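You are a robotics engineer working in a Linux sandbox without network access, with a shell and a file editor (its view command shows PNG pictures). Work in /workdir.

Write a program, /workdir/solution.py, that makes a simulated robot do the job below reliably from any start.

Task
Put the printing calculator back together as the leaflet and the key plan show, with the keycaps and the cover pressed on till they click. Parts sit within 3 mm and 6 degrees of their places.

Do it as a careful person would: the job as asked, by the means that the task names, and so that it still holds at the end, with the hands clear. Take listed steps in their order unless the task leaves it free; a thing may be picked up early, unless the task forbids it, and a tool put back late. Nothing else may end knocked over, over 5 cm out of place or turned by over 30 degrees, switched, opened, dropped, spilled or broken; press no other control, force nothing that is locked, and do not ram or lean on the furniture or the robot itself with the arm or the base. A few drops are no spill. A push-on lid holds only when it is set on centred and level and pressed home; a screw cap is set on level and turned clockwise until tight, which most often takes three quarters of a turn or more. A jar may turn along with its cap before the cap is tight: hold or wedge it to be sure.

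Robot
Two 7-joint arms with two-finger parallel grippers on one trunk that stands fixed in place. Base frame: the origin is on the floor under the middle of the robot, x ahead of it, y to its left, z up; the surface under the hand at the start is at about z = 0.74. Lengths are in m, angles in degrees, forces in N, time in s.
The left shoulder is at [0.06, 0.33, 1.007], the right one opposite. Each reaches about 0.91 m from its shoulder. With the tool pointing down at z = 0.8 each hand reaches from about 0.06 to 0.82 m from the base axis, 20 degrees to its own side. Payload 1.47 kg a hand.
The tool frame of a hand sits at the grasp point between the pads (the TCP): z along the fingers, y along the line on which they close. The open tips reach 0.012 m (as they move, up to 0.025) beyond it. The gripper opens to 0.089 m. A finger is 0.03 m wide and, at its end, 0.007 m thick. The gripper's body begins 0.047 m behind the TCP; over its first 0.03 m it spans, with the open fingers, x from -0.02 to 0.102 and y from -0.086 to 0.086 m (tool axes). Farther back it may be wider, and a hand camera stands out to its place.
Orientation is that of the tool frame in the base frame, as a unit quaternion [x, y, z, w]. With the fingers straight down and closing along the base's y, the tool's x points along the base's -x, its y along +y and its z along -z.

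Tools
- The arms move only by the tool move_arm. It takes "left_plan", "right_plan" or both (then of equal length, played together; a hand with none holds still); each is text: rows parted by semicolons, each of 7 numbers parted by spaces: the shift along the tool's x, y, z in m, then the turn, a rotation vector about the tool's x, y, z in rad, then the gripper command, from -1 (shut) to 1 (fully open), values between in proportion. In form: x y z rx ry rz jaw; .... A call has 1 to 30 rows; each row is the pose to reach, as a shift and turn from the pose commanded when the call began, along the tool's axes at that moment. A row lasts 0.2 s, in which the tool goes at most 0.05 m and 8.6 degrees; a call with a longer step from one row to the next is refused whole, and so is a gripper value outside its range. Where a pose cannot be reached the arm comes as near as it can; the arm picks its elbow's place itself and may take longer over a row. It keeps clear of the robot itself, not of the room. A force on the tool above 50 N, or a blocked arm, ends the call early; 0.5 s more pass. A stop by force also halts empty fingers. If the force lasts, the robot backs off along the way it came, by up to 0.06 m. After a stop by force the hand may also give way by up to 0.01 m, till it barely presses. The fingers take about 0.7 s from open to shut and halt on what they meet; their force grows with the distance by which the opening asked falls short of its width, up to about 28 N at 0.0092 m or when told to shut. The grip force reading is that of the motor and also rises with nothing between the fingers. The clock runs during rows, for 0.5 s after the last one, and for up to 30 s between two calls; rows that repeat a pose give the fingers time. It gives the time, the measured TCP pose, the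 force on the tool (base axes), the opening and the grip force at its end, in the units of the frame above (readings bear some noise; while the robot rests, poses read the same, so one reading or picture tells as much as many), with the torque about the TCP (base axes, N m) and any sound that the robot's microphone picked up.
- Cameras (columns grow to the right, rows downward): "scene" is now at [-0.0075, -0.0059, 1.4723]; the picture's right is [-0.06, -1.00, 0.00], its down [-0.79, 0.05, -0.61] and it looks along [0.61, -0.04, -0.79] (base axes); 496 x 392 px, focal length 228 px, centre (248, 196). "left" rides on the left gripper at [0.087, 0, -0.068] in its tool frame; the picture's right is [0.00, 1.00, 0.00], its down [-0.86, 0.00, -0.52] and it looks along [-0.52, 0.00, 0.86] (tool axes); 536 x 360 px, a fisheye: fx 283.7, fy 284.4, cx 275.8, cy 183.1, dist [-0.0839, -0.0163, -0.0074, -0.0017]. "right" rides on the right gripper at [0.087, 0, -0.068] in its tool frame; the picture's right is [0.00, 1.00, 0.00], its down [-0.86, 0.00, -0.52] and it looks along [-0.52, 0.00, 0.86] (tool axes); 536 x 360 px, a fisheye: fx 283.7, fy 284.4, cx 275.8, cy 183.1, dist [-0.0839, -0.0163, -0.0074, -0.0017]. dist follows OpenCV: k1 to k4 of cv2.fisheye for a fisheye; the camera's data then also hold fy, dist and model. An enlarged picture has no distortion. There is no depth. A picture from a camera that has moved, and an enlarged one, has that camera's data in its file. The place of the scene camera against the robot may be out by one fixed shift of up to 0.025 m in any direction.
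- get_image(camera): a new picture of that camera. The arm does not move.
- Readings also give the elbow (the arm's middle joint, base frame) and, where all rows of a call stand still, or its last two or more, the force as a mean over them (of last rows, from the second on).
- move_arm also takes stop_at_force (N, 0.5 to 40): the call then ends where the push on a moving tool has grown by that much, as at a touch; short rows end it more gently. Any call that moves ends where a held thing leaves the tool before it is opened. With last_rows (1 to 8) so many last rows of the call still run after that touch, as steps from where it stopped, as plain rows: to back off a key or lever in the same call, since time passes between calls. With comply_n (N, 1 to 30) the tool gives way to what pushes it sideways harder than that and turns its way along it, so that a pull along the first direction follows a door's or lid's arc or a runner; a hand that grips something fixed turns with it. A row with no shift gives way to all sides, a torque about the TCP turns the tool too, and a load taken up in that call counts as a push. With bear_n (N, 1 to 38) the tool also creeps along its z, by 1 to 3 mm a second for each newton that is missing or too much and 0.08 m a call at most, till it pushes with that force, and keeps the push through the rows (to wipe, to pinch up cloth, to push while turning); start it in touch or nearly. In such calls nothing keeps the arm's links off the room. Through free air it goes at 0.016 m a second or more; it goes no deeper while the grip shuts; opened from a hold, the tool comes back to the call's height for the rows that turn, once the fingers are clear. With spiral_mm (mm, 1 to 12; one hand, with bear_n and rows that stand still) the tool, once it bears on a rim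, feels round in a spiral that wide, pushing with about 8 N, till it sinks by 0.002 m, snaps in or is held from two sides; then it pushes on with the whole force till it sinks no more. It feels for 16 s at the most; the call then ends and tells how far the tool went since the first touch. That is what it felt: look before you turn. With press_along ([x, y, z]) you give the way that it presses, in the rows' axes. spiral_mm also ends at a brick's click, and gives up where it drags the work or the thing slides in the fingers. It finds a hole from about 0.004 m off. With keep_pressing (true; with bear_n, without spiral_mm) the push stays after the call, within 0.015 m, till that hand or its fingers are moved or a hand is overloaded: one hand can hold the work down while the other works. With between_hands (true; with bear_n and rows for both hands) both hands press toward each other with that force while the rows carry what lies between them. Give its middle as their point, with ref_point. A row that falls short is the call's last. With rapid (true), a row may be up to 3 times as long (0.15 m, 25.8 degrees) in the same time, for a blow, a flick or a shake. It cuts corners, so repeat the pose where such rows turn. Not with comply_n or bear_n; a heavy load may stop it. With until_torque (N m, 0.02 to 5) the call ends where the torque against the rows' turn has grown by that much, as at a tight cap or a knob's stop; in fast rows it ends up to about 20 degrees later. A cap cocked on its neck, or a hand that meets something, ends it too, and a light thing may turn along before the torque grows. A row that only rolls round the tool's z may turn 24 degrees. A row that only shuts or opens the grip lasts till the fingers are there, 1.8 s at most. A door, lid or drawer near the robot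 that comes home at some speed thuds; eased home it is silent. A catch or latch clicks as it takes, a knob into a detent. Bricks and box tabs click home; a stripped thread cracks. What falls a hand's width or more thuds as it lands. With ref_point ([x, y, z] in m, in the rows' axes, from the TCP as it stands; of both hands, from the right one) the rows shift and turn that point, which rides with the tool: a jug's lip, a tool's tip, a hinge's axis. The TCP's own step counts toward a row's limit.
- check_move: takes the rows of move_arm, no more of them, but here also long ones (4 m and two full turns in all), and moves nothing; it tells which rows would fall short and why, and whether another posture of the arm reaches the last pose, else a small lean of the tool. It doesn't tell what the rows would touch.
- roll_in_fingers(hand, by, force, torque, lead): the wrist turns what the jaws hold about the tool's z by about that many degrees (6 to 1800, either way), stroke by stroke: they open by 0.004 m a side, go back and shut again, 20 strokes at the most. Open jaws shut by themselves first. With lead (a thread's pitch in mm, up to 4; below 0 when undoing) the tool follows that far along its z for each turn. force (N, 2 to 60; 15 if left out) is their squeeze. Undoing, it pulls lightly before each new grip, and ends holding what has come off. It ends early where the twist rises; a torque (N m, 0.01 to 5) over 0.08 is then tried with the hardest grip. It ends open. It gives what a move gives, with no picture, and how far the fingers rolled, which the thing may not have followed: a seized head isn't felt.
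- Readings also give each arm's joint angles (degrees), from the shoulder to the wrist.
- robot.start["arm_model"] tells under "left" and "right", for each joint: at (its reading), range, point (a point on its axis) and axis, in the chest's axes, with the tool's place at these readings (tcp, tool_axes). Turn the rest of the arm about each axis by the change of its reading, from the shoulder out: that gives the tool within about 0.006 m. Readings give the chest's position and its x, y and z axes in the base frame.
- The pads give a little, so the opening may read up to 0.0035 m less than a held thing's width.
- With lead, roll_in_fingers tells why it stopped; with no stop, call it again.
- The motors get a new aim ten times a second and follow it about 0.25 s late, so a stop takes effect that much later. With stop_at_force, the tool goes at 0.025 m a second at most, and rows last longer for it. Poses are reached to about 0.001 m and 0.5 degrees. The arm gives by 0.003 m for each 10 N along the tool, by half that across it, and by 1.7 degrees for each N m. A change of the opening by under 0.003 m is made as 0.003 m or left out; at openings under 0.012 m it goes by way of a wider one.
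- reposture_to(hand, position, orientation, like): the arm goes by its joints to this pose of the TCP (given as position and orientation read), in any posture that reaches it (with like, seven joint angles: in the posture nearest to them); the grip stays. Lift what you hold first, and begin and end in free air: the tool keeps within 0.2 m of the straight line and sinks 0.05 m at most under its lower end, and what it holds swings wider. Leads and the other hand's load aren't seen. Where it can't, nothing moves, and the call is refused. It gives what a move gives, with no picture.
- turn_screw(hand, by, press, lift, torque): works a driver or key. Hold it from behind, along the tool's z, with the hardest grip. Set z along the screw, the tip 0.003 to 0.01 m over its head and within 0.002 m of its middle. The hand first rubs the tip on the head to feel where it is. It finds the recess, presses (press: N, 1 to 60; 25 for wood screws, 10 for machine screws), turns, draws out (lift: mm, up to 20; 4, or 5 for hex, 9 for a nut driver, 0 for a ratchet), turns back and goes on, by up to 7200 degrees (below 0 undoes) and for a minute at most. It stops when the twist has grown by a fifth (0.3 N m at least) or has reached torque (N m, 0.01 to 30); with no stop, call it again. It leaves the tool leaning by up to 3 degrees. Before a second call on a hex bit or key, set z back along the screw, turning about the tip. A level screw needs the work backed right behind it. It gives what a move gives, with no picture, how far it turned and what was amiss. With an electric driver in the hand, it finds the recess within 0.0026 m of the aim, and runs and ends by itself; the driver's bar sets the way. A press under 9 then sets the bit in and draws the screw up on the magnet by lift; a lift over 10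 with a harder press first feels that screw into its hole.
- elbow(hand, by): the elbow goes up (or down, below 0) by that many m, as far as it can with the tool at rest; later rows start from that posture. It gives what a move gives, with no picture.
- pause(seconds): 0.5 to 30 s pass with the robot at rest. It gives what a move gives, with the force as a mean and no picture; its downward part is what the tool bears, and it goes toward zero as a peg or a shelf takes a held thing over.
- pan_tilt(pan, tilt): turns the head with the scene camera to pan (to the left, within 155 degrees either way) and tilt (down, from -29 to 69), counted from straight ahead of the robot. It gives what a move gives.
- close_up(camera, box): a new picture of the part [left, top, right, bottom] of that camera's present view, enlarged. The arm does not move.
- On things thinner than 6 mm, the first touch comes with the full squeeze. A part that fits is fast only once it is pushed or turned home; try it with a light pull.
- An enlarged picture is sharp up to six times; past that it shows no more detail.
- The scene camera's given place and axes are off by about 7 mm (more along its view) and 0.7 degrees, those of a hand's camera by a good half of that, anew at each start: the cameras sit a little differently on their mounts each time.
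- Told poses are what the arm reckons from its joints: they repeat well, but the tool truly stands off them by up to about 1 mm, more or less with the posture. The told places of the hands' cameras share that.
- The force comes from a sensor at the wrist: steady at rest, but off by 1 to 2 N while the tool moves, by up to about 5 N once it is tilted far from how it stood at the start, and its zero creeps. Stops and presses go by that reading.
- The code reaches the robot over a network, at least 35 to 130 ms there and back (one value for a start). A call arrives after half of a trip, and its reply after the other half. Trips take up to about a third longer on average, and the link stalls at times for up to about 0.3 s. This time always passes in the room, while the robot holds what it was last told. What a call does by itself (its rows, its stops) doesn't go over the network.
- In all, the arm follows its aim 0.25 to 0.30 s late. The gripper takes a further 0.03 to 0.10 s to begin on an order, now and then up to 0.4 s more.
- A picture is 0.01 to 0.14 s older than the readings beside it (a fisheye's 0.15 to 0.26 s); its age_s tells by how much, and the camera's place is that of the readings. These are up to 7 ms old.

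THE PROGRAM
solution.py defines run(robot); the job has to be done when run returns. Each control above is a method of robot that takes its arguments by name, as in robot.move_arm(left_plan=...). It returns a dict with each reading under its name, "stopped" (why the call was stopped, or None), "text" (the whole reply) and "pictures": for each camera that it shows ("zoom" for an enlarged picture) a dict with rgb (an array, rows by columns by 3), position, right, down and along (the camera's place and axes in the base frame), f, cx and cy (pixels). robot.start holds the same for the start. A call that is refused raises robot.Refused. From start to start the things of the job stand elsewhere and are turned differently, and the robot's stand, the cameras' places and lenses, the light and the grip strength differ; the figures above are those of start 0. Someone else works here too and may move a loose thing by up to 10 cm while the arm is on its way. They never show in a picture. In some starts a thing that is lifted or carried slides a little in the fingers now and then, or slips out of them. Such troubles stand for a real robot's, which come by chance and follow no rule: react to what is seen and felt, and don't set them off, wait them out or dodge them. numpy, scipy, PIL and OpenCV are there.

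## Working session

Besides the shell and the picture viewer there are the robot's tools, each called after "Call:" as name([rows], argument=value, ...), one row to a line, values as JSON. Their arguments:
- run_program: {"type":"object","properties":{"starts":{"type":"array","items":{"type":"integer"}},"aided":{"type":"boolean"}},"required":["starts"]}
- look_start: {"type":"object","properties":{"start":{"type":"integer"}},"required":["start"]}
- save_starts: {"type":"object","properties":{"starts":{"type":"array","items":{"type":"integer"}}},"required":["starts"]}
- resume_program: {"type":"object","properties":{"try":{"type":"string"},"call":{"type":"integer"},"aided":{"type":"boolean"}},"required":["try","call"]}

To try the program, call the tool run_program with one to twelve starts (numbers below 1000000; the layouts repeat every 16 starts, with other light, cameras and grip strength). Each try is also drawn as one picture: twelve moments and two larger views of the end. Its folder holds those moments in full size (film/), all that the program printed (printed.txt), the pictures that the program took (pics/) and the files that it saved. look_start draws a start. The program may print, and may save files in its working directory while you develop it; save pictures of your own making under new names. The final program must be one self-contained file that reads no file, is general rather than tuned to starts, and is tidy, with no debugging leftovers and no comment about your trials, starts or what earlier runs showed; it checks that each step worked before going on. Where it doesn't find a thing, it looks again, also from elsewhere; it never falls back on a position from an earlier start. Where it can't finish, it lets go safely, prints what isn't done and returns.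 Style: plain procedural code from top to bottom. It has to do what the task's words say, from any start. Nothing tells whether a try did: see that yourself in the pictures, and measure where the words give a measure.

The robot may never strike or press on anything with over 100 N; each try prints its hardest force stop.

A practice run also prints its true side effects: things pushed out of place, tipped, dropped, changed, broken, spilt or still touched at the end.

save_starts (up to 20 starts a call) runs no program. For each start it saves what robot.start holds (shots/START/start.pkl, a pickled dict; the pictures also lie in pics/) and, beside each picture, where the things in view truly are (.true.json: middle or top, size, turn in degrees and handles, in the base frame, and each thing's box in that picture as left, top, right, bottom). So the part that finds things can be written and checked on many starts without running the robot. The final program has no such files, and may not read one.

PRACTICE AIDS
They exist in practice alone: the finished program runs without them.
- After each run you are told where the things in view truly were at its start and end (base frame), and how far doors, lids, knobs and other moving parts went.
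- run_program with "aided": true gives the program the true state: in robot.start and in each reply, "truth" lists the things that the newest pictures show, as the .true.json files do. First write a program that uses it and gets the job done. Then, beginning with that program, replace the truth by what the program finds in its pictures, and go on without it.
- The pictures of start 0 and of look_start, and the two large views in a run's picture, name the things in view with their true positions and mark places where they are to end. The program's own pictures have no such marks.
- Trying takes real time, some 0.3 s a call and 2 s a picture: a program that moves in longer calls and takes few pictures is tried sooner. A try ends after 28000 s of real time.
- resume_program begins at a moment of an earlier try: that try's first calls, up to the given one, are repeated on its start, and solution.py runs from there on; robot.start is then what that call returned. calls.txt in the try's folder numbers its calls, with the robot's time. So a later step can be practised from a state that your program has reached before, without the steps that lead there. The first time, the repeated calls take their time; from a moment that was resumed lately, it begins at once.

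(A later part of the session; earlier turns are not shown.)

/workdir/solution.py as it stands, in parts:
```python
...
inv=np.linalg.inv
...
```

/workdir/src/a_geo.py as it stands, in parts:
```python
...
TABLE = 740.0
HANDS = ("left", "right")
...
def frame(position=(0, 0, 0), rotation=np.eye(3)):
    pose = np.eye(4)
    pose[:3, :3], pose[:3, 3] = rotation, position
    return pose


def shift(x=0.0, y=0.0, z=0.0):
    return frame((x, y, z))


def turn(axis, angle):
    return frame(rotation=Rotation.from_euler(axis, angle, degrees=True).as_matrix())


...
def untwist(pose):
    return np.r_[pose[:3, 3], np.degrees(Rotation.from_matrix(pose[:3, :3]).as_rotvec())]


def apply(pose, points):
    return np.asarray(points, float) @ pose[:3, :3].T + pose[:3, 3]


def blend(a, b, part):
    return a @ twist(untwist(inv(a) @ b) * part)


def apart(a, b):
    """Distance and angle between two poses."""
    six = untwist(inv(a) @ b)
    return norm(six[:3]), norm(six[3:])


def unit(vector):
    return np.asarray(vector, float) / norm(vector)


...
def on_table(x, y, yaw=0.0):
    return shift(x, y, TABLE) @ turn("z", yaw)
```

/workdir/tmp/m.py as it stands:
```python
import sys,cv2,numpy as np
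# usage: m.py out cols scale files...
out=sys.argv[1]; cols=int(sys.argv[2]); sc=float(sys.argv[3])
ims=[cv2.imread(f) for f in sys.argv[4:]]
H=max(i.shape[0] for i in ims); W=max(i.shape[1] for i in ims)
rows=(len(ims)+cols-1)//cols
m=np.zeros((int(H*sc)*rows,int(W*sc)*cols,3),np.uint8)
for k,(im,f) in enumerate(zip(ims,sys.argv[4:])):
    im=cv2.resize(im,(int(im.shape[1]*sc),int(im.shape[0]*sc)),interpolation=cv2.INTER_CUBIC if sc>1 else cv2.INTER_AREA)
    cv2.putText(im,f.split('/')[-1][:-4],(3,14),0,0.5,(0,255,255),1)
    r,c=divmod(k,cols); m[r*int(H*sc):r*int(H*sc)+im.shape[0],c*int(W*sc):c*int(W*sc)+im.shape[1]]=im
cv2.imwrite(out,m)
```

```bash
cd /workdir && cat > src/b_arm.py <<'E'
# ---------------------------------------------------------------- moving the arms

WRIST_BEHIND, WRIST_BESIDE = 247.0, 76.0
MOST_STRETCH, MOST_SPIN = 641.0, 158.0
FULL_GAP = 89.0
TRAVEL_HEIGHT = TABLE + 160
DOWN = np.array([0.0, 0.0, -1.0])


def tool_pose(job, hand):
    rotation = Rotation.from_quat(job.reading[hand + "_orientation"]).as_matrix()
    return frame(np.array(job.reading[hand + "_position"]) * 1000, rotation)


def finger_gap(job, hand):
    return job.reading[hand + "_finger_gap"] * 1000


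def tip_length(gap):
    """How far the fingertips reach beyond the TCP at this opening."""
    return np.sqrt(50.3 ** 2 - ((gap - 21) / 2) ** 2) - 25.2


def wrist(job, hand, pose):
    """Distance from shoulder to wrist, and angle of the last joint, for this tool pose."""
    x, y, z = (pose[:3, 3] - WRIST_BEHIND * pose[:3, 2] - job.shoulder[hand]) @ pose[:3, :3]
    return np.hypot(np.hypot(x, y) - WRIST_BESIDE, z), np.degrees(np.arctan2(y, x))


def reaches(job, hand, pose):
    stretch, spin = wrist(job, hand, pose)
    return 200 < stretch < MOST_STRETCH and abs(spin) < MOST_SPIN


def tool_at(job, hand, position, pointing, spin):
    """The tool pose with this position, direction of the fingers and angle of the last joint."""
    z = unit(pointing)
    y = unit(np.cross(z, position - WRIST_BEHIND * z - job.shoulder[hand]))
    return frame(position, np.c_[np.cross(y, z), y, z]) @ turn("z", -spin)


def follow(job, hand, poses, gap=None, pace=40.0, **options):
    """Moves the tool through the poses on straight lines; tells whether it arrived."""
    if gap is not None:
        job.gap[hand] = gap
    jaw = job.gap[hand] / FULL_GAP * 2 - 1
    steps, last = [], job.aim[hand]
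    for pose in poses:
        distance, angle = apart(last, pose)
        count = int(max(distance / pace, angle / 8)) + 1
        steps += [blend(last, pose, (i + 1) / count) for i in range(count)]
        last = pose
    job.heard = ""
    for first in range(0, len(steps), 21):
        batch = steps[first:first + 21]
        rows = [untwist(inv(job.aim[hand]) @ step) for step in batch]
        plan = "; ".join(" ".join(f"{v:.5f}" for v in (*row[:3] / 1000, *np.radians(row[3:]), jaw)) for row in rows)
        job.reading = job.robot.move_arm(**{hand + "_plan": plan}, **options)
        job.heard += str(job.reading.get("heard", ""))
        if job.reading["stopped"] or "out of reach" in job.reading["text"]:
            job.aim[hand] = tool_pose(job, hand)
            return False
        job.aim[hand] = batch[-1]
    return True


def way_up(job, hand, pose):
    """Poses from this one up to the travel height, drawn in as far as the arm's reach demands."""
    poses = [pose]
    while poses[-1][2, 3] < TRAVEL_HEIGHT - 1:
        pose = shift(z=min(30, TRAVEL_HEIGHT - pose[2, 3])) @ pose
        while wrist(job, hand, pose)[0] > MOST_STRETCH:
            pose = shift(*unit((job.shoulder[hand] - pose[:3, 3])[:2]) * 3) @ pose
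        poses.append(pose)
    return poses


def travel(job, hand, goal, gap=None):
    """Takes the tool over everything on the table to the goal, turning the way its last joint allows."""
    up, down = way_up(job, hand, job.aim[hand]), way_up(job, hand, goal)[::-1]
    a, b = up[-1], down[0]
    joint = job.reading[hand + "_joint angles"][6] * (1 if hand == "left" else -1)
    spin_a = joint + (wrist(job, hand, a)[1] - joint + 180) % 360 - 180
    spin_b = wrist(job, hand, b)[1]
    count = int(max(apart(a, b)[0] / 38, (abs(spin_b - spin_a) + apart(a, b)[0] / 8) / 7)) + 1
    across = [tool_at(job, hand, (a + t * (b - a))[:3, 3], (a + t * (b - a))[:3, 2], spin_a + t * (spin_b - spin_a))
              for t in np.arange(1, count) / count]
    return follow(job, hand, up[1:] + across + down + [goal], gap)


def park(job, hand):
    side = 1 if hand == "left" else -1
    spin = np.clip(job.reading[hand + "_joint angles"][6] * side, -90, 90)
    return travel(job, hand, tool_at(job, hand, np.array([230, 580 * side, TABLE + 270]), DOWN, spin))


def begin(robot):
    job = SimpleNamespace(robot=robot, reading=robot.start, heard="", gap={}, aim={}, shoulder={}, mount={}, lens={})
    for hand in HANDS:
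        job.gap[hand] = FULL_GAP
        job.aim[hand] = tool_pose(job, hand)
        job.shoulder[hand] = (np.array(robot.start["chest position"]) + robot.start["arm_model"][hand]["point"][0]) * 1000
    return job


E
cat > dev/dbg.py <<'E'
import pickle as _pk, time as _tm
np.set_printoptions(precision=2, suppress=True, linewidth=200)
_LOG = []
def P(*a):
    with open('out.txt', 'a') as f: print(*a, file=f)
def keep(tag, x): _LOG.append((tag, x)); return x
def dump(): _pk.dump(_LOG, open('log.pkl', 'wb'))
def six(T): return np.round(untwist(T), 2)
def tell(job, h, tag=''):
    r = job.reading
    P(tag, h, 't', r['time'], 'at', tool_pose(job, h)[:3, 3].round(1), 'err', six(inv(job.aim[h]) @ tool_pose(job, h)), 'F', r[h + '_contact_force'], 'gap', r[h + '_finger_gap'], 'q', np.round(r[h + '_joint angles']), 'wr', np.round(wrist(job, h, job.aim[h])), r['stopped'], job.heard)
E
cat > dev/e6.py <<'E'
def run(robot):
    t0=_tm.time()
    job=begin(robot)
    for h in HANDS: P(park(job,h)); tell(job,h,'park')
    robot.pan_tilt(pan=0,tilt=52)
    r=keep('scene',robot.get_image(camera='scene')); pic=r['pictures']['scene']
    h='right'
    cam=np.array(pic['position'])*1000
    pos=np.array([330.,-60,1080]); d=unit(cam-(pos+[0,0,40]))
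    # front view and side view of the gripper
    zax=unit(DOWN-d*(DOWN@d))
    for name,xax,gaps in (('front',-d,(89,60,28,0)),('side',np.cross(zax,d),(28,))):
        T=frame(pos,np.c_[xax,np.cross(zax,xax),zax]); P(name,wrist(job,h,T))
        for g in gaps:
            travel(job,h,T,g) if g==gaps[0] else follow(job,h,[T]*5,g)
            tell(job,h,name)
            Q=apply(T,[20,0,-40])-cam; u=pic['cx']+pic['f']*(Q@pic['right'])/(Q@pic['along']); v=pic['cy']+pic['f']*(Q@pic['down'])/(Q@pic['along'])
            z=robot.close_up(camera='scene',box=[int(u-70),int(v-55),int(u+70),int(v+55)]); keep('grip',(name,g,tool_pose(job,h),z['pictures']['zoom']))
    # drag the calculator by its cartridge holder
    C=on_table(515,-59,-94.3)
    G=C@shift(44.1,30,31.5+tip_length(37))@turn('x',180)
    if not reaches(job,h,G): G=G@turn('z',180)
    travel(job,h,shift(z=50)@G,48); tell(job,h,'over')
    follow(job,h,[G],pace=5,stop_at_force=6); tell(job,h,'down')
    follow(job,h,[job.aim[h]]*5,0); tell(job,h,'shut')
    for i in range(7):
        ok=follow(job,h,[shift(y=-12)@job.aim[h]],pace=4,stop_at_force=25); tell(job,h,'drag')
        if not ok: break
    follow(job,h,[job.aim[h]]*4,48); follow(job,h,[shift(z=60)@job.aim[h]])
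    park(job,h); tell(job,h,'park')
    P('real',_tm.time()-t0)
    dump()
E
cat src/a_geo.py src/b_arm.py dev/dbg.py dev/e6.py > solution.py
```

```text
(no output)
```

Call:
run_program(starts=[7], aided=true)

```text
start 7: the program ran to its end; ended at 64 s after 31 calls; force stops 0; side effects: none; picture: runs/010_start7/film.png
truly, at the start (base frame, m): printing calculator middle [0.515, -0.059, 0.765], turned -94.0 degrees; platen roller middle [0.696, -0.147, 0.748], turned -122.0 degrees; ink cartridge middle [0.592, -0.205, 0.751], turned 81.0 degrees; tally roll middle [0.712, -0.306, 0.764], turned 167.0 degrees; number keycap middle [0.463, 0.064, 0.747], turned 62.0 degrees; number keycap middle [0.507, 0.066, 0.747], turned -137.0 degrees; number keycap middle [0.625, 0.212, 0.747], turned 132.0 degrees; number keycap middle [0.566, 0.234, 0.747], turned -42.0 degrees; number keycap middle [0.705, -0.024, 0.747], turned -104.0 degrees; number keycap middle [0.529, 0.183, 0.747], turned 172.0 degrees; number keycap middle [0.575, 0.179, 0.747], turned 155.0 degrees; number keycap middle [0.557, 0.071, 0.747], turned 71.0 degrees; number keycap middle [0.356, -0.064, 0.747], turned 130.0 degrees; number keycap middle [0.458, 0.287, 0.747], turned -84.0 degrees; number keycap middle [0.619, 0.321, 0.747], turned -28.0 degrees; number keycap middle [0.419, 0.113, 0.747], turned -147.0 degrees
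truly, at the end (base frame, m): printing calculator middle [0.515, -0.133, 0.765], turned -94.0 degrees; platen roller middle [0.696, -0.147, 0.748], turned -122.0 degrees; ink cartridge middle [0.59, -0.237, 0.751], turned 86.0 degrees; tally roll middle [0.712, -0.306, 0.764], turned 167.0 degrees; number keycap middle [0.463, 0.064, 0.747], turned 62.0 degrees; number keycap middle [0.507, 0.066, 0.747], turned -137.0 degrees; number keycap middle [0.625, 0.212, 0.747], turned 132.0 degrees; number keycap middle [0.566, 0.234, 0.747], turned -42.0 degrees; number keycap middle [0.705, -0.024, 0.747], turned -104.0 degrees; number keycap middle [0.529, 0.183, 0.747], turned 172.0 degrees; number keycap middle [0.575, 0.179, 0.747], turned 155.0 degrees; number keycap middle [0.557, 0.071, 0.747], turned 71.0 degrees; number keycap middle [0.356, -0.064, 0.747], turned 130.0 degrees; number keycap middle [0.458, 0.287, 0.747], turned -84.0 degrees; number keycap middle [0.619, 0.321, 0.747], turned -28.0 degrees; number keycap middle [0.419, 0.113, 0.747], turned -147.0 degrees
```

```bash
cd /workdir; cat runs/010_start7/out.txt | cut -c1-260; python tmp/m.py tmp/a.png 3 1 runs/010_start7/pics/*.png
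```

```text
True
park left t 7.3 at [ 229.3  580.4 1010. ] err [-0.8   0.06  0.   -0.04  0.25 -0.24] F [0.1, -0.3, 0.2] gap 0.0887 q [-20. -40. -28. 140. -18.  77. -72.] wr [337. -90.] None 
True
park right t 14.6 at [ 229.7 -579.6 1009.5] err [-0.02 -0.5   0.5   0.08  0.14  0.22] F [0.3, 0.2, 0.0] gap 0.0887 q [  7. -54. -44. 138. -34.  87. -54.] wr [337.  90.] None 
front (np.float64(520.1508439700921), np.float64(-72.37443442450572))
front right t 24.1 at [ 329.9  -59.6 1080. ] err [-0.12 -0.38  0.12  0.05  0.08 -0.12] F [-0.3, 0.2, 0.2] gap 0.0887 q [ 24.   8.   3.  94.  28. 114.  40.] wr [520. -72.] None 
front right t 26.4 at [ 330.   -59.9 1080. ] err [-0.01 -0.1   0.01  0.2   0.22 -0.08] F [-0.2, 0.5, 0.1] gap 0.06 q [ 24.   8.   3.  95.  28. 114.  40.] wr [520. -72.] None 
front right t 28.6 at [ 330.   -59.9 1080. ] err [-0.01 -0.1   0.01  0.2   0.22 -0.08] F [-0.2, 0.6, 0.2] gap 0.0279 q [ 24.   8.   3.  95.  28. 114.  40.] wr [520. -72.] None 
front right t 30.5 at [ 330.   -59.9 1080. ] err [-0.01 -0.1   0.01  0.2   0.22 -0.08] F [-0.2, 0.5, 0.3] gap 0.0 q [ 24.   8.   3.  95.  28. 114.  40.] wr [520. -72.] None 
side (np.float64(520.1508439700921), np.float64(17.62556557549427))
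side right t 34.0 at [ 330.5  -60.5 1080.7] err [-0.4  -0.1  -0.9  -0.17  0.11 -0.09] F [0.0, 0.6, 0.3] gap 0.0279 q [ 19.   8.   8.  94.  27. 114. -49.] wr [520.  18.] None 
over right t 42.0 at [ 541.9 -104.6  845.7] err [-0.65 -0.24  0.26 -0.16  0.01 -0.  ] F [0.3, 0.2, 0.1] gap 0.0481 q [ 33.  20.  -9. 112.   4.  48. 116.] wr [ 463. -119.] None 
down right t 44.9 at [ 542.  -104.9  796.3] err [-0.35 -0.37 -0.34 -0.25 -0.07 -0.  ] F [0.1, 0.2, 0.4] gap 0.0481 q [ 33.  26.  -8. 114.   6.  42. 115.] wr [ 457. -119.] None 
shut right t 46.9 at [ 541.7 -104.9  796.3] err [-0.33 -0.07 -0.34 -0.25 -0.07 -0.09] F [-1.3, -0.2, 1.6] gap 0.0372 q [ 33.  26.  -8. 114.   6.  42. 115.] wr [ 457. -119.] None 
drag right t 48.4 at [ 540.9 -111.   796.3] err [-6.15  1.17 -0.34 -0.18 -0.48  0.16] F [0.0, 8.5, 0.2] gap 0.0372 q [ 32.  25.  -8. 114.   6.  41. 114.] wr [ 452. -118.] None 
drag right t 49.6 at [ 540.7 -123.4  795.8] err [-5.74  1.34  0.16 -0.18 -0.48  0.16] F [0.3, 7.8, 0.2] gap 0.0372 q [ 31.  24.  -8. 116.   6.  40. 113.] wr [ 447. -117.] None 
drag right t 50.9 at [ 540.6 -135.   795.8] err [-6.13  1.47  0.16 -0.18 -0.48  0.16] F [-1.0, 7.9, 0.2] gap 0.0372 q [ 30.  24.  -9. 117.   6.  40. 112.] wr [ 443. -116.] None 
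drag right t 52.1 at [ 540.5 -147.7  795.2] err [-5.43  1.52  0.76 -0.18 -0.48  0.16] F [0.1, 7.3, 0.2] gap 0.0372 q [ 30.  23.  -9. 118.   6.  40. 110.] wr [ 438. -114.] None 
drag right t 53.5 at [ 540.6 -160.3  795.1] err [-4.84  1.38  0.86 -0.42 -0.39  0.16] F [0.0, 6.9, 0.1] gap 0.0372 q [ 28.  22. -10. 119.   6.  40. 109.] wr [ 434. -113.] None 
drag right t 54.8 at [ 540.4 -172.5  795. ] err [-4.62  1.56  0.96 -0.34 -0.47  0.16] F [0.3, 7.2, 0.0] gap 0.0372 q [ 28.  22. -10. 120.   7.  39. 108.] wr [ 431. -112.] None 
drag right t 56.2 at [ 540.6 -184.1  795. ] err [-5.04  1.39  0.96 -0.26 -0.4  -0.  ] F [-0.4, 7.0, 0.2] gap 0.0372 q [ 27.  21. -10. 121.   7.  39. 106.] wr [ 427. -111.] None 
park right t 63.8 at [ 229.6 -580.3 1009.2] err [ 0.5  -0.02  0.8  -0.03  0.11  0.22] F [0.2, 0.3, 0.4] gap 0.0481 q [-11. -44. -34. 140. -23.  79. 113.] wr [337. -90.] None 
real 54.55943775177002
```

View /workdir/tmp/a.png

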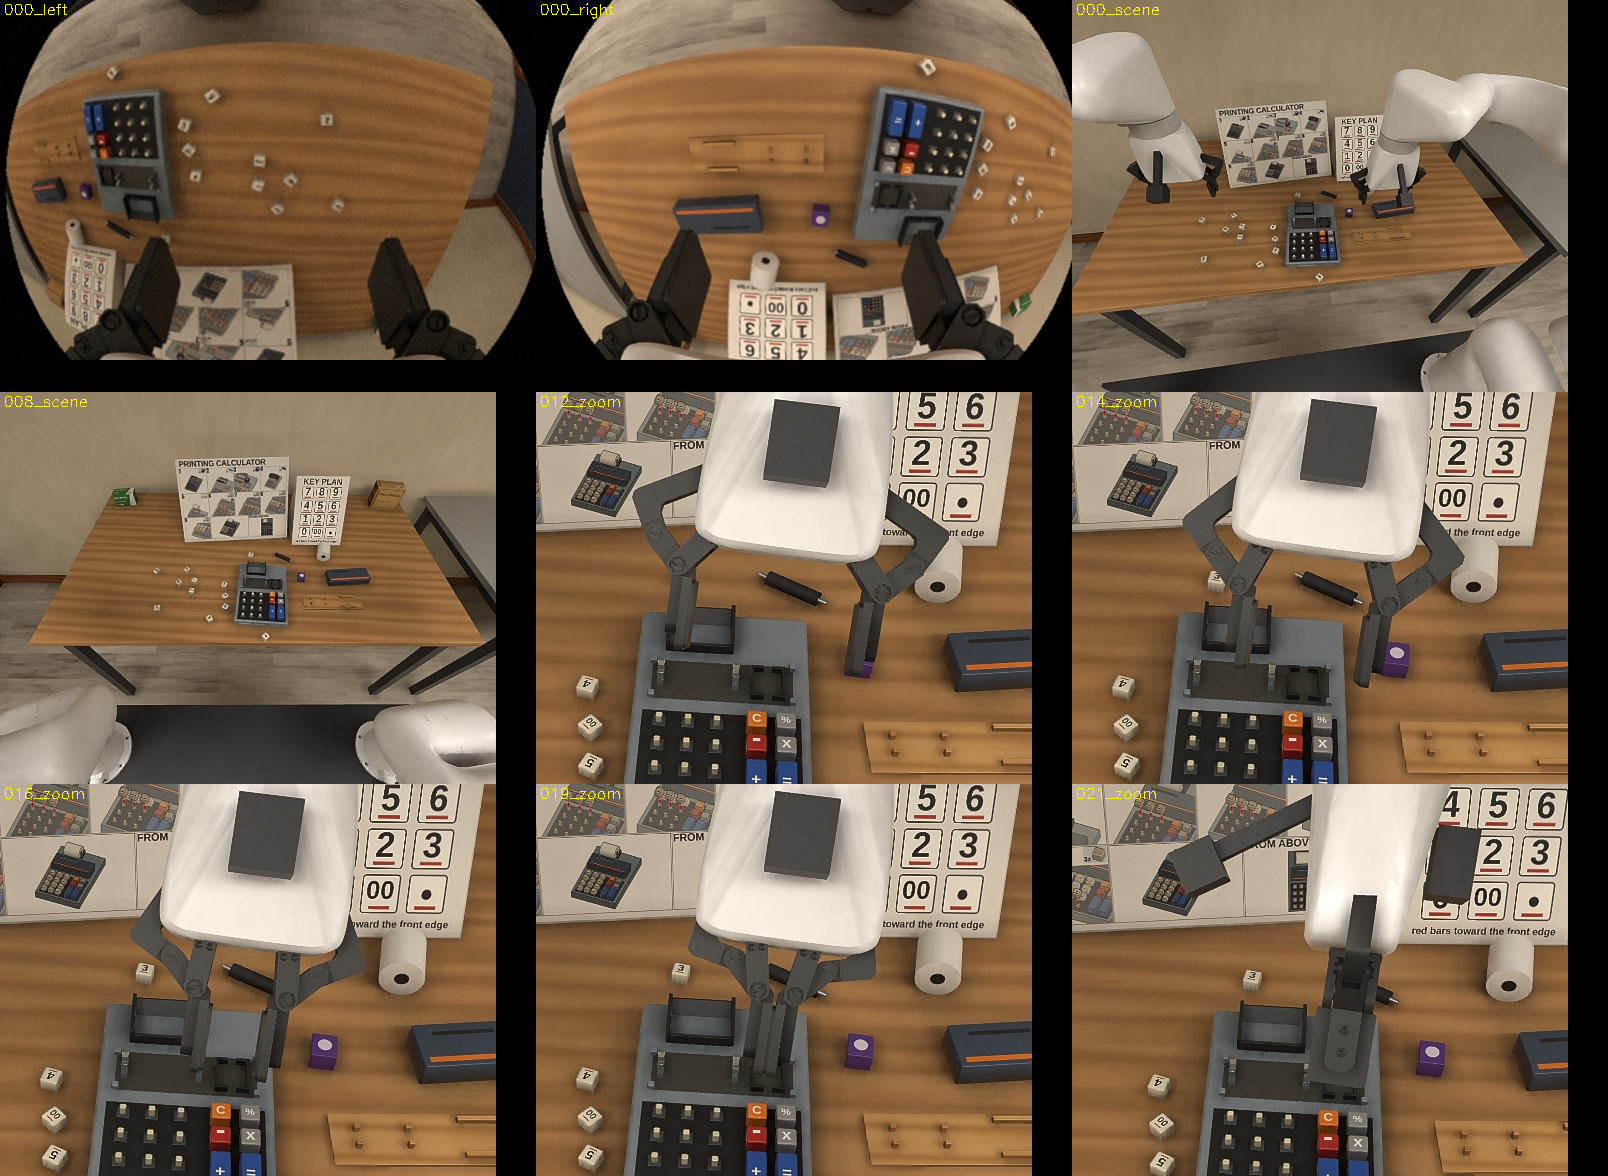

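```bash
cd /workdir
cat > tmp/g1.py <<'E'
import pickle,numpy as np,cv2
L=pickle.load(open('runs/010_start7/log.pkl','rb'))
ims=[]
for t,x in L:
    if t!='grip': continue
    name,g,T,pic=x
    if g in(60,0): continue
    s=4
    a,b=np.meshgrid(np.arange(-110,130,1/s) if name=='side' else np.arange(-100,100,1/s),np.arange(-120,40,1/s))
    Pt=np.stack([np.full_like(a,12),a,b],-1) if name=='front' else np.stack([a,np.full_like(a,0),b],-1)
    Q=Pt@T[:3,:3].T+T[:3,3]-pic['position']*1000
    u=pic['cx']+pic['f']*(Q@pic['right'])/(Q@pic['along']); v=pic['cy']+pic['f']*(Q@pic['down'])/(Q@pic['along'])
    im=cv2.remap(pic['rgb'][...,::-1],(u-.5).astype('f'),(v-.5).astype('f'),cv2.INTER_CUBIC)
    im=(255*(im/255.)**0.6).astype(np.uint8)
    for k in range(0,im.shape[1],40): cv2.line(im,(k,0),(k,999),(0,160,0),1); cv2.putText(im,str(int(a[0,k])),(k,10),0,.35,(0,0,255))
    for k in range(0,im.shape[0],40): cv2.line(im,(0,k),(1999,k),(0,160,0),1); cv2.putText(im,str(int(b[k,0])),(0,k),0,.35,(0,0,255))
    ims.append(im)
top=np.hstack(ims[:2]); bot=np.zeros_like(top); bot[:,:ims[2].shape[1]]=ims[2]
cv2.imwrite('tmp/a.png',np.vstack([top,bot]))
E
python tmp/g1.py
```

```text
(no output)
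```

View /workdir/tmp/a.png

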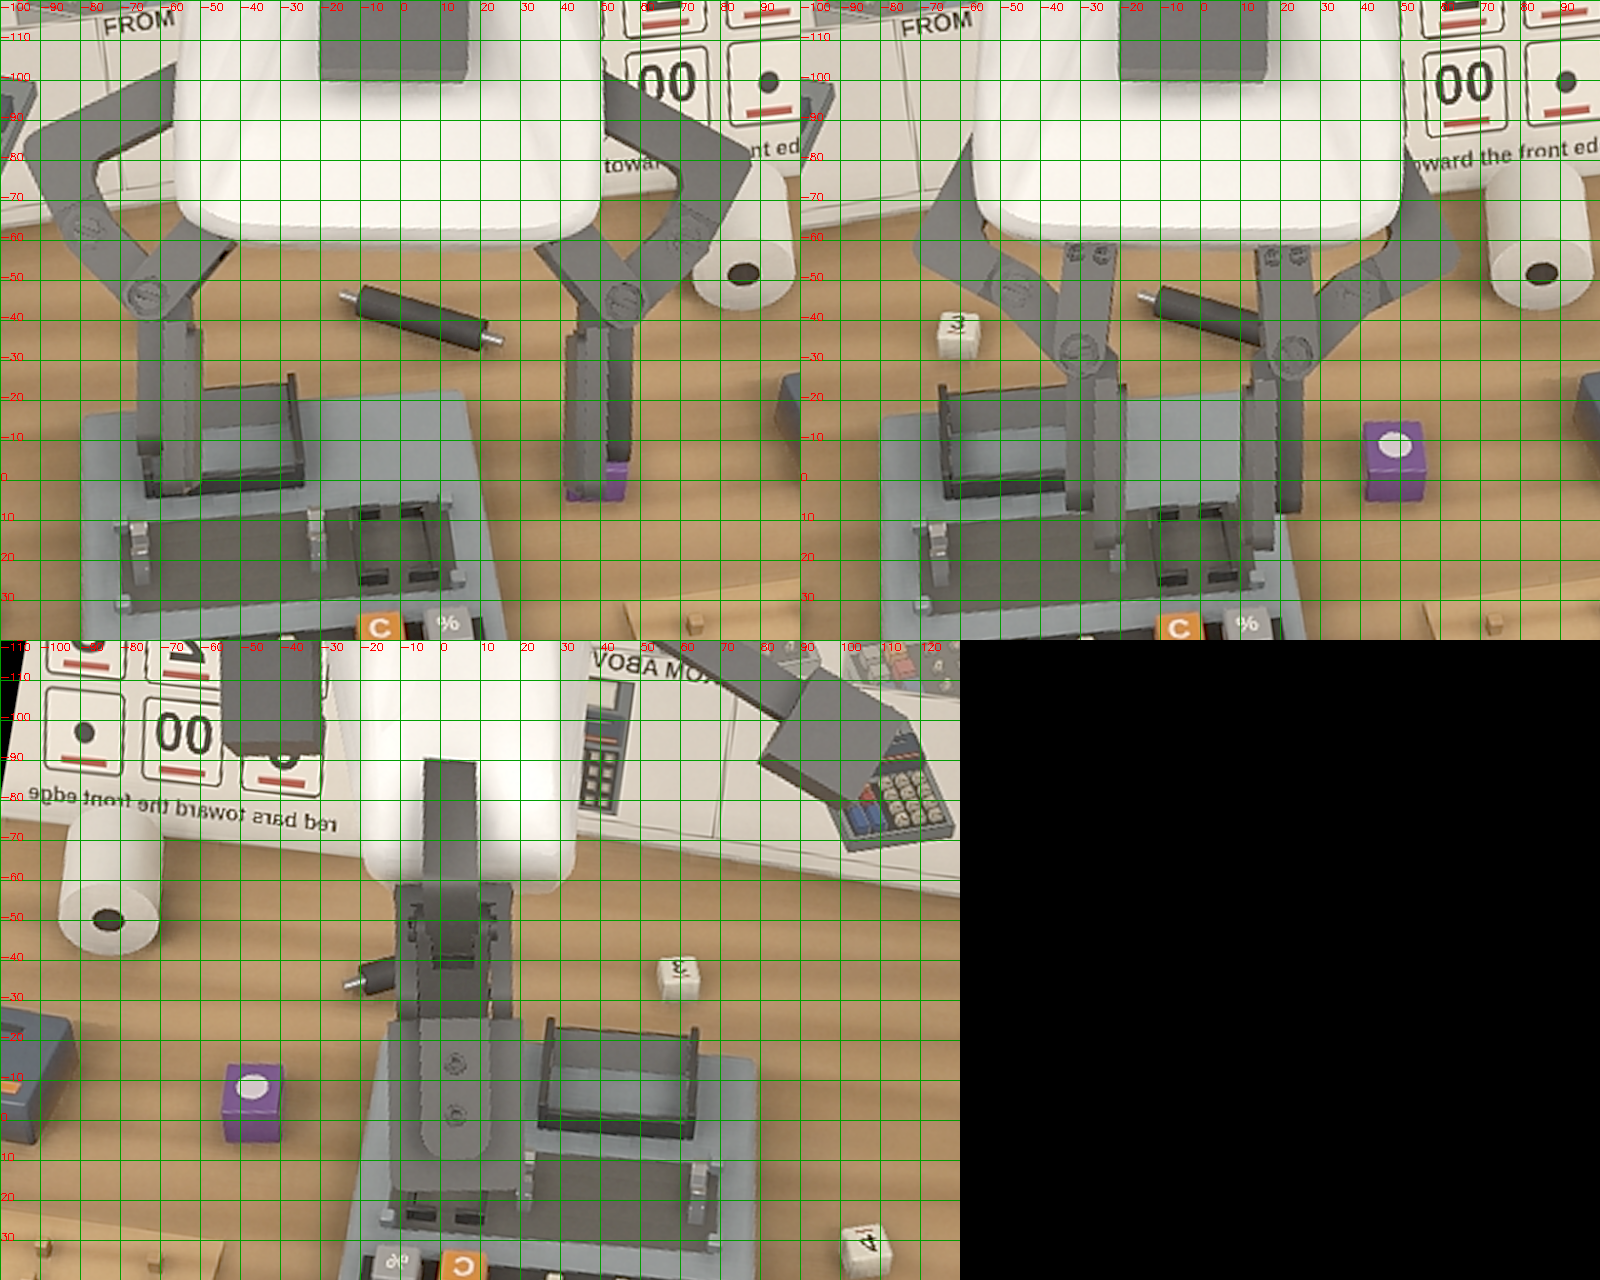

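```bash
cd /workdir
python - <<'E'
import re
s=open('/workdir/src/b_arm.py').read()
s=s.replace("""    job.heard = ""
    for first""","""    steps += [last] * 2
    job.heard = ""
    for first""")
s=s[:s.index('def begin(robot)')]
open('/workdir/src/b_arm.py','w').write(s)
E
cat > dev/cam0.py <<'E'
def camera_pose(picture):
    axes = Rotation.from_matrix(np.c_[picture["right"], picture["down"], picture["along"]]).as_matrix()
    return frame(np.array(picture["position"]) * 1000, axes)


def lens_pixels(lens, points):
    x, y, z = points.T
    aside = np.hypot(x, y) + 1e-9
    angle = np.arctan2(aside, z)
    bent = angle * np.polyval(np.r_[lens["dist"][::-1], 1], angle ** 2) if "dist" in lens else np.tan(angle)
    return np.c_[x, y] * (lens["f"] * bent / aside)[:, None] + (lens["cx"], lens["cy"])


def close_up(job, camera, points):
    lens = job.lens[camera]
    told = tool_pose(job, camera) @ job.seat[camera] if camera in HANDS else camera_pose(lens)
    spots = lens_pixels(lens, apply(inv(told @ job.mount[camera]), points))
    size = np.array(lens["rgb"].shape[1::-1])
    half = np.clip(np.ptp(spots, axis=0), size[0] / 6, size) / 2
    middle = np.clip((spots.min(0) + spots.max(0)) / 2, half, size - half)
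    box = [int(v) for v in np.r_[middle - half, middle + half]]
    return job.robot.close_up(camera=camera, box=box)["pictures"]["zoom"]


def begin(robot):
    job = SimpleNamespace(robot=robot, reading=robot.start, heard="", gap={}, aim={}, shoulder={}, seat={},
                          mount={name: np.eye(4) for name in HANDS + ("scene",)}, lens=dict(robot.start["pictures"]))
    for hand in HANDS:
        job.gap[hand] = FULL_GAP
        job.aim[hand] = tool_pose(job, hand)
        job.seat[hand] = inv(job.aim[hand]) @ camera_pose(job.lens[hand])
        job.shoulder[hand] = (np.array(robot.start["chest position"]) + robot.start["arm_model"][hand]["point"][0]) * 1000
    return job

def block(x0, x1, y0, y1, z0, z1):
    return np.array([[x, y, z] for x in (x0, x1) for y in (y0, y1) for z in (z0, z1)], float)
E
cat > dev/e7.py <<'E'
def run(robot):
    t0=_tm.time()
    job=begin(robot)
    for h in HANDS: park(job,h); tell(job,h,'park')
    robot.pan_tilt(pan=0,tilt=52)
    r=keep('scene',robot.get_image(camera='scene')); job.lens['scene']=r['pictures']['scene']
    truth=r['truth']
    for x0,x1 in ((240,580),(580,1020)):
        for y0 in (-660,-240,180):
            keep('tile',close_up(job,'scene',block(x0,x1,y0,y0+420,TABLE,TABLE+50)))
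    if isinstance(truth,dict): truth=truth['things']
    P(len(truth),[t['name'] for t in truth if 'key' not in t['name']])
    for h in HANDS:
        things=[t for t in truth if (t['centre'][1]>0)==(h=='left') or 'calc' in t['name']]
        things.sort(key=lambda t:t['centre'][0]//0.15*10+t['centre'][1])
        last=None
        for t in things:
            p=np.array(t['centre'])*1000; out=unit(np.r_[(p-job.shoulder[h])[:2],0])
            calc='calc' in t['name']
            if last is None or calc or norm(p-last)>110:
                T=tool_at(job,h,p-out*90+[0,0,210 if calc else 150],DOWN+out*0.55,0)
                travel(job,h,T); tell(job,h,t['name']); last=None if calc else p
            s=max(t['size'])*500+35
            keep('hand',(t,h,close_up(job,h,block(-s,s,-s,s,0,0)+p)))
        park(job,h)
    P('real',_tm.time()-t0)
    dump()
E
cat src/a_geo.py src/b_arm.py dev/cam0.py dev/dbg.py dev/e7.py > solution.py
```

```text
(no output)
```

Call:
run_program(starts=[2,6], aided=true)

```text
start 2: the program ran to its end; ended at 57 s after 42 calls; force stops 0; side effects: none; picture: runs/011_start2/film.png
truly, at the start (base frame, m): printing calculator middle [0.602, -0.012, 0.765], turned -90.0 degrees; platen roller middle [0.732, -0.197, 0.748], turned -49.0 degrees; ink cartridge middle [0.775, 0.093, 0.751], turned -179.0 degrees; tally roll middle [0.633, -0.356, 0.766], turned -28.0 degrees; number keycap middle [0.469, 0.299, 0.747], turned 69.0 degrees; number keycap middle [0.626, 0.112, 0.747], turned -21.0 degrees; number keycap middle [0.594, 0.216, 0.747], turned 135.0 degrees; number keycap middle [0.68, 0.202, 0.747], turned 133.0 degrees; number keycap middle [0.542, 0.154, 0.747], turned -19.0 degrees; number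 keycap middle [0.543, 0.196, 0.747], turned -71.0 degrees; number keycap middle [0.806, 0.193, 0.747], turned 77.0 degrees; number keycap middle [0.697, 0.275, 0.747], turned 166.0 degrees; number keycap middle [0.808, 0.148, 0.747], turned 102.0 degrees; number keycap middle [0.696, 0.122, 0.747], turned 86.0 degrees; number keycap middle [0.608, 0.263, 0.747], turned 89.0 degrees; number keycap middle [0.65, 0.347, 0.747], turned 19.0 degrees
truly, at the end (base frame, m): printing calculator middle [0.602, -0.012, 0.765], turned -90.0 degrees; platen roller middle [0.732, -0.197, 0.748], turned -49.0 degrees; ink cartridge middle [0.775, 0.093, 0.751], turned -179.0 degrees; tally roll middle [0.633, -0.356, 0.766], turned -28.0 degrees; number keycap middle [0.469, 0.299, 0.747], turned 69.0 degrees; number keycap middle [0.626, 0.112, 0.747], turned -21.0 degrees; number keycap middle [0.594, 0.216, 0.747], turned 135.0 degrees; number keycap middle [0.68, 0.202, 0.747], turned 133.0 degrees; number keycap middle [0.542, 0.154, 0.747], turned -19.0 degrees; number keycap middle [0.543, 0.196, 0.747], turned -71.0 degrees; number keycap middle [0.806, 0.193, 0.747], turned 77.0 degrees; number keycap middle [0.697, 0.275, 0.747], turned 166.0 degrees; number keycap middle [0.808, 0.148, 0.747], turned 102.0 degrees; number keycap middle [0.696, 0.122, 0.747], turned 86.0 degrees; number keycap middle [0.608, 0.263, 0.747], turned 89.0 degrees; number keycap middle [0.65, 0.347, 0.747], turned 19.0 degrees

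start 6: the program ran to its end; ended at 69 s after 46 calls; force stops 0; side effects: none; picture: runs/011_start6/film.png
truly, at the start (base frame, m): printing calculator middle [0.807, -0.027, 0.765], turned 179.0 degrees; platen roller middle [0.75, -0.319, 0.748], turned -136.0 degrees; ink cartridge middle [0.803, -0.21, 0.751], turned -71.0 degrees; tally roll middle [0.544, -0.225, 0.764], turned 20.0 degrees; number keycap middle [0.648, 0.143, 0.747], turned 106.0 degrees; number keycap middle [0.636, -0.121, 0.747], turned 89.0 degrees; number keycap middle [0.611, 0.233, 0.747], turned -1.0 degrees; number keycap middle [0.589, 0.056, 0.747], turned -100.0 degrees; number keycap middle [0.773, 0.276, 0.747], turned -112.0 degrees; number keycap middle [0.523, 0.299, 0.747], turned 82.0 degrees; number keycap middle [0.56, 0.211, 0.747], turned 145.0 degrees; number keycap middle [0.582, 0.01, 0.747], turned -80.0 degrees; number keycap middle [0.665, -0.173, 0.747], turned -99.0 degrees; number keycap middle [0.677, -0.007, 0.747], turned 147.0 degrees; number keycap middle [0.662, 0.083, 0.747], turned -148.0 degrees; number keycap middle [0.661, 0.19, 0.747], turned 159.0 degrees
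truly, at the end (base frame, m): printing calculator middle [0.807, -0.027, 0.765], turned 179.0 degrees; platen roller middle [0.75, -0.319, 0.748], turned -136.0 degrees; ink cartridge middle [0.803, -0.21, 0.751], turned -71.0 degrees; tally roll middle [0.544, -0.225, 0.764], turned 20.0 degrees; number keycap middle [0.648, 0.143, 0.747], turned 106.0 degrees; number keycap middle [0.636, -0.121, 0.747], turned 89.0 degrees; number keycap middle [0.611, 0.233, 0.747], turned -1.0 degrees; number keycap middle [0.589, 0.056, 0.747], turned -100.0 degrees; number keycap middle [0.773, 0.276, 0.747], turned -112.0 degrees; number keycap middle [0.523, 0.299, 0.747], turned 82.0 degrees; number keycap middle [0.56, 0.211, 0.747], turned 145.0 degrees; number keycap middle [0.582, 0.01, 0.747], turned -80.0 degrees; number keycap middle [0.665, -0.173, 0.747], turned -99.0 degrees; number keycap middle [0.677, -0.007, 0.747], turned 147.0 degrees; number keycap middle [0.662, 0.083, 0.747], turned -148.0 degrees; number keycap middle [0.661, 0.19, 0.747], turned 159.0 degrees
```

```bash
cd /workdir; cat runs/011_start6/out.txt | cut -c1-230; tail -1 runs/011_start2/out.txt; python tmp/m.py tmp/a.png 6 0.5 runs/011_start2/pics/0[0-9]*zoom.png runs/011_start6/pics/0*zoom.png
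```

```text
park left t 7.6 at [ 229.1  580.5 1009.5] err [-1.03  0.09  0.5   0.07  0.22  0.3 ] F [-0.4, 0.2, 0.5] gap 0.0888 q [-20. -40. -28. 140. -18.  77. -72.] wr [337. -90.] None 
park right t 15.4 at [ 230.3 -579.8 1009.3] err [ 0.36  0.    0.7   0.11  0.03 -0.  ] F [0.2, -0.1, -0.2] gap 0.0888 q [  6. -53. -43. 138. -33.  86. -56.] wr [337.  90.] None 
16 ['printing calculator', 'platen roller', 'ink cartridge', 'tally roll']
number keycap left t 24.3 at [504.9  57.  897.6] err [ 0.03  0.26 -0.67 -0.16  0.1   0.06] F [-0.9, 0.1, 0.2] gap 0.0888 q [  8.   2.  23. 140.  -3.   9.   2.] wr [344.   0.] None 
number keycap left t 27.1 at [472.6 232.1 896.6] err [-0.11 -0.24  0.39 -0.07  0.01 -0.16] F [-0.7, 0.4, 0.2] gap 0.0888 q [  5. -16.  11. 159.  12.   8.  -8.] wr [248.  -0.] None 
number keycap left t 30.0 at [578.8 117.  896.8] err [ 0.01  0.16  0.23  0.13  0.33 -0.14] F [-0.7, 0.5, -0.6] gap 0.0888 q [  4.   9.  17. 132. -10.  11.   8.] wr [382.   0.] None 
number keycap left t 32.8 at [522.1 248.4 896.7] err [-0.34  0.29  0.16 -0.04  0.02  0.04] F [-0.7, 0.6, 0.1] gap 0.0888 q [ -2.  -7.  13. 150.   7.   8.  -6.] wr [292.   0.] None 
printing calculator left t 36.1 at [725.3  11.9 975.1] err [-0.38  0.16 -0.32 -0.07 -0.18 -0.32] F [-0.5, 0.4, -0.5] gap 0.0888 q [ 12.  35.  18.  79. -16.  39.   9.] wr [572.   0.] None 
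number keycap left t 39.4 at [683.3 282.9 896.9] err [-0.02 -0.07  0.1  -0.02 -0.19  0.25] F [-0.7, 0.3, -0.3] gap 0.0888 q [ -7.  19.  11. 116. -10.  16.   7.] wr [445.  -0.] None 
tally roll right t 50.0 at [ 455.5 -243.7  914. ] err [-0.4  -0.43 -0.22  0.04 -0.05 -0.35] F [0.6, -0.4, -0.1] gap 0.0888 q [ 22. -23. -12. 161. -15.  14.  10.] wr [236.   0.] None 
number keycap right t 52.3 at [ 578.1 -196.   896.9] err [ 0.05  0.48  0.14  0.09  0.16 -0.18] F [0.5, -0.3, -0.2] gap 0.0888 q [ 30.   5. -15. 137.   5.  10.  -4.] wr [356.  -0.] None 
number keycap right t 55.0 at [597.1 -48.6 897. ] err [-0.07 -0.17 -0.04  0.05 -0.05  0.15] F [0.6, -0.5, 0.1] gap 0.0888 q [ 35.  16.  -7. 121.   6.  14.  -4.] wr [426.   0.] None 
platen roller right t 58.3 at [ 659.9 -320.5  898.3] err [ 0.05  0.1  -0.32  0.16  0.26 -0.14] F [0.3, -0.6, -0.4] gap 0.0888 q [ 19.  16. -18. 122.  15.  14. -11.] wr [420.   0.] None 
ink cartridge right t 60.4 at [ 714.3 -223.5  901. ] err [ 0.25 -0.78  0.14  0.05 -0.24 -0.07] F [0.5, -0.5, -0.2] gap 0.0888 q [ 22.  26. -13. 106.  14.  20.  -9.] wr [483.  -0.] None 
printing calculator right t 62.8 at [723.7 -60.5 975.3] err [ 0.33 -0.24 -0.16 -0.08 -0.14  0.14] F [0.6, -0.5, -0.3] gap 0.0888 q [ 30.  30. -10.  87.   8.  36.  -4.] wr [551.  -0.] None 
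real 59.74881315231323
real 46.91862869262695
```

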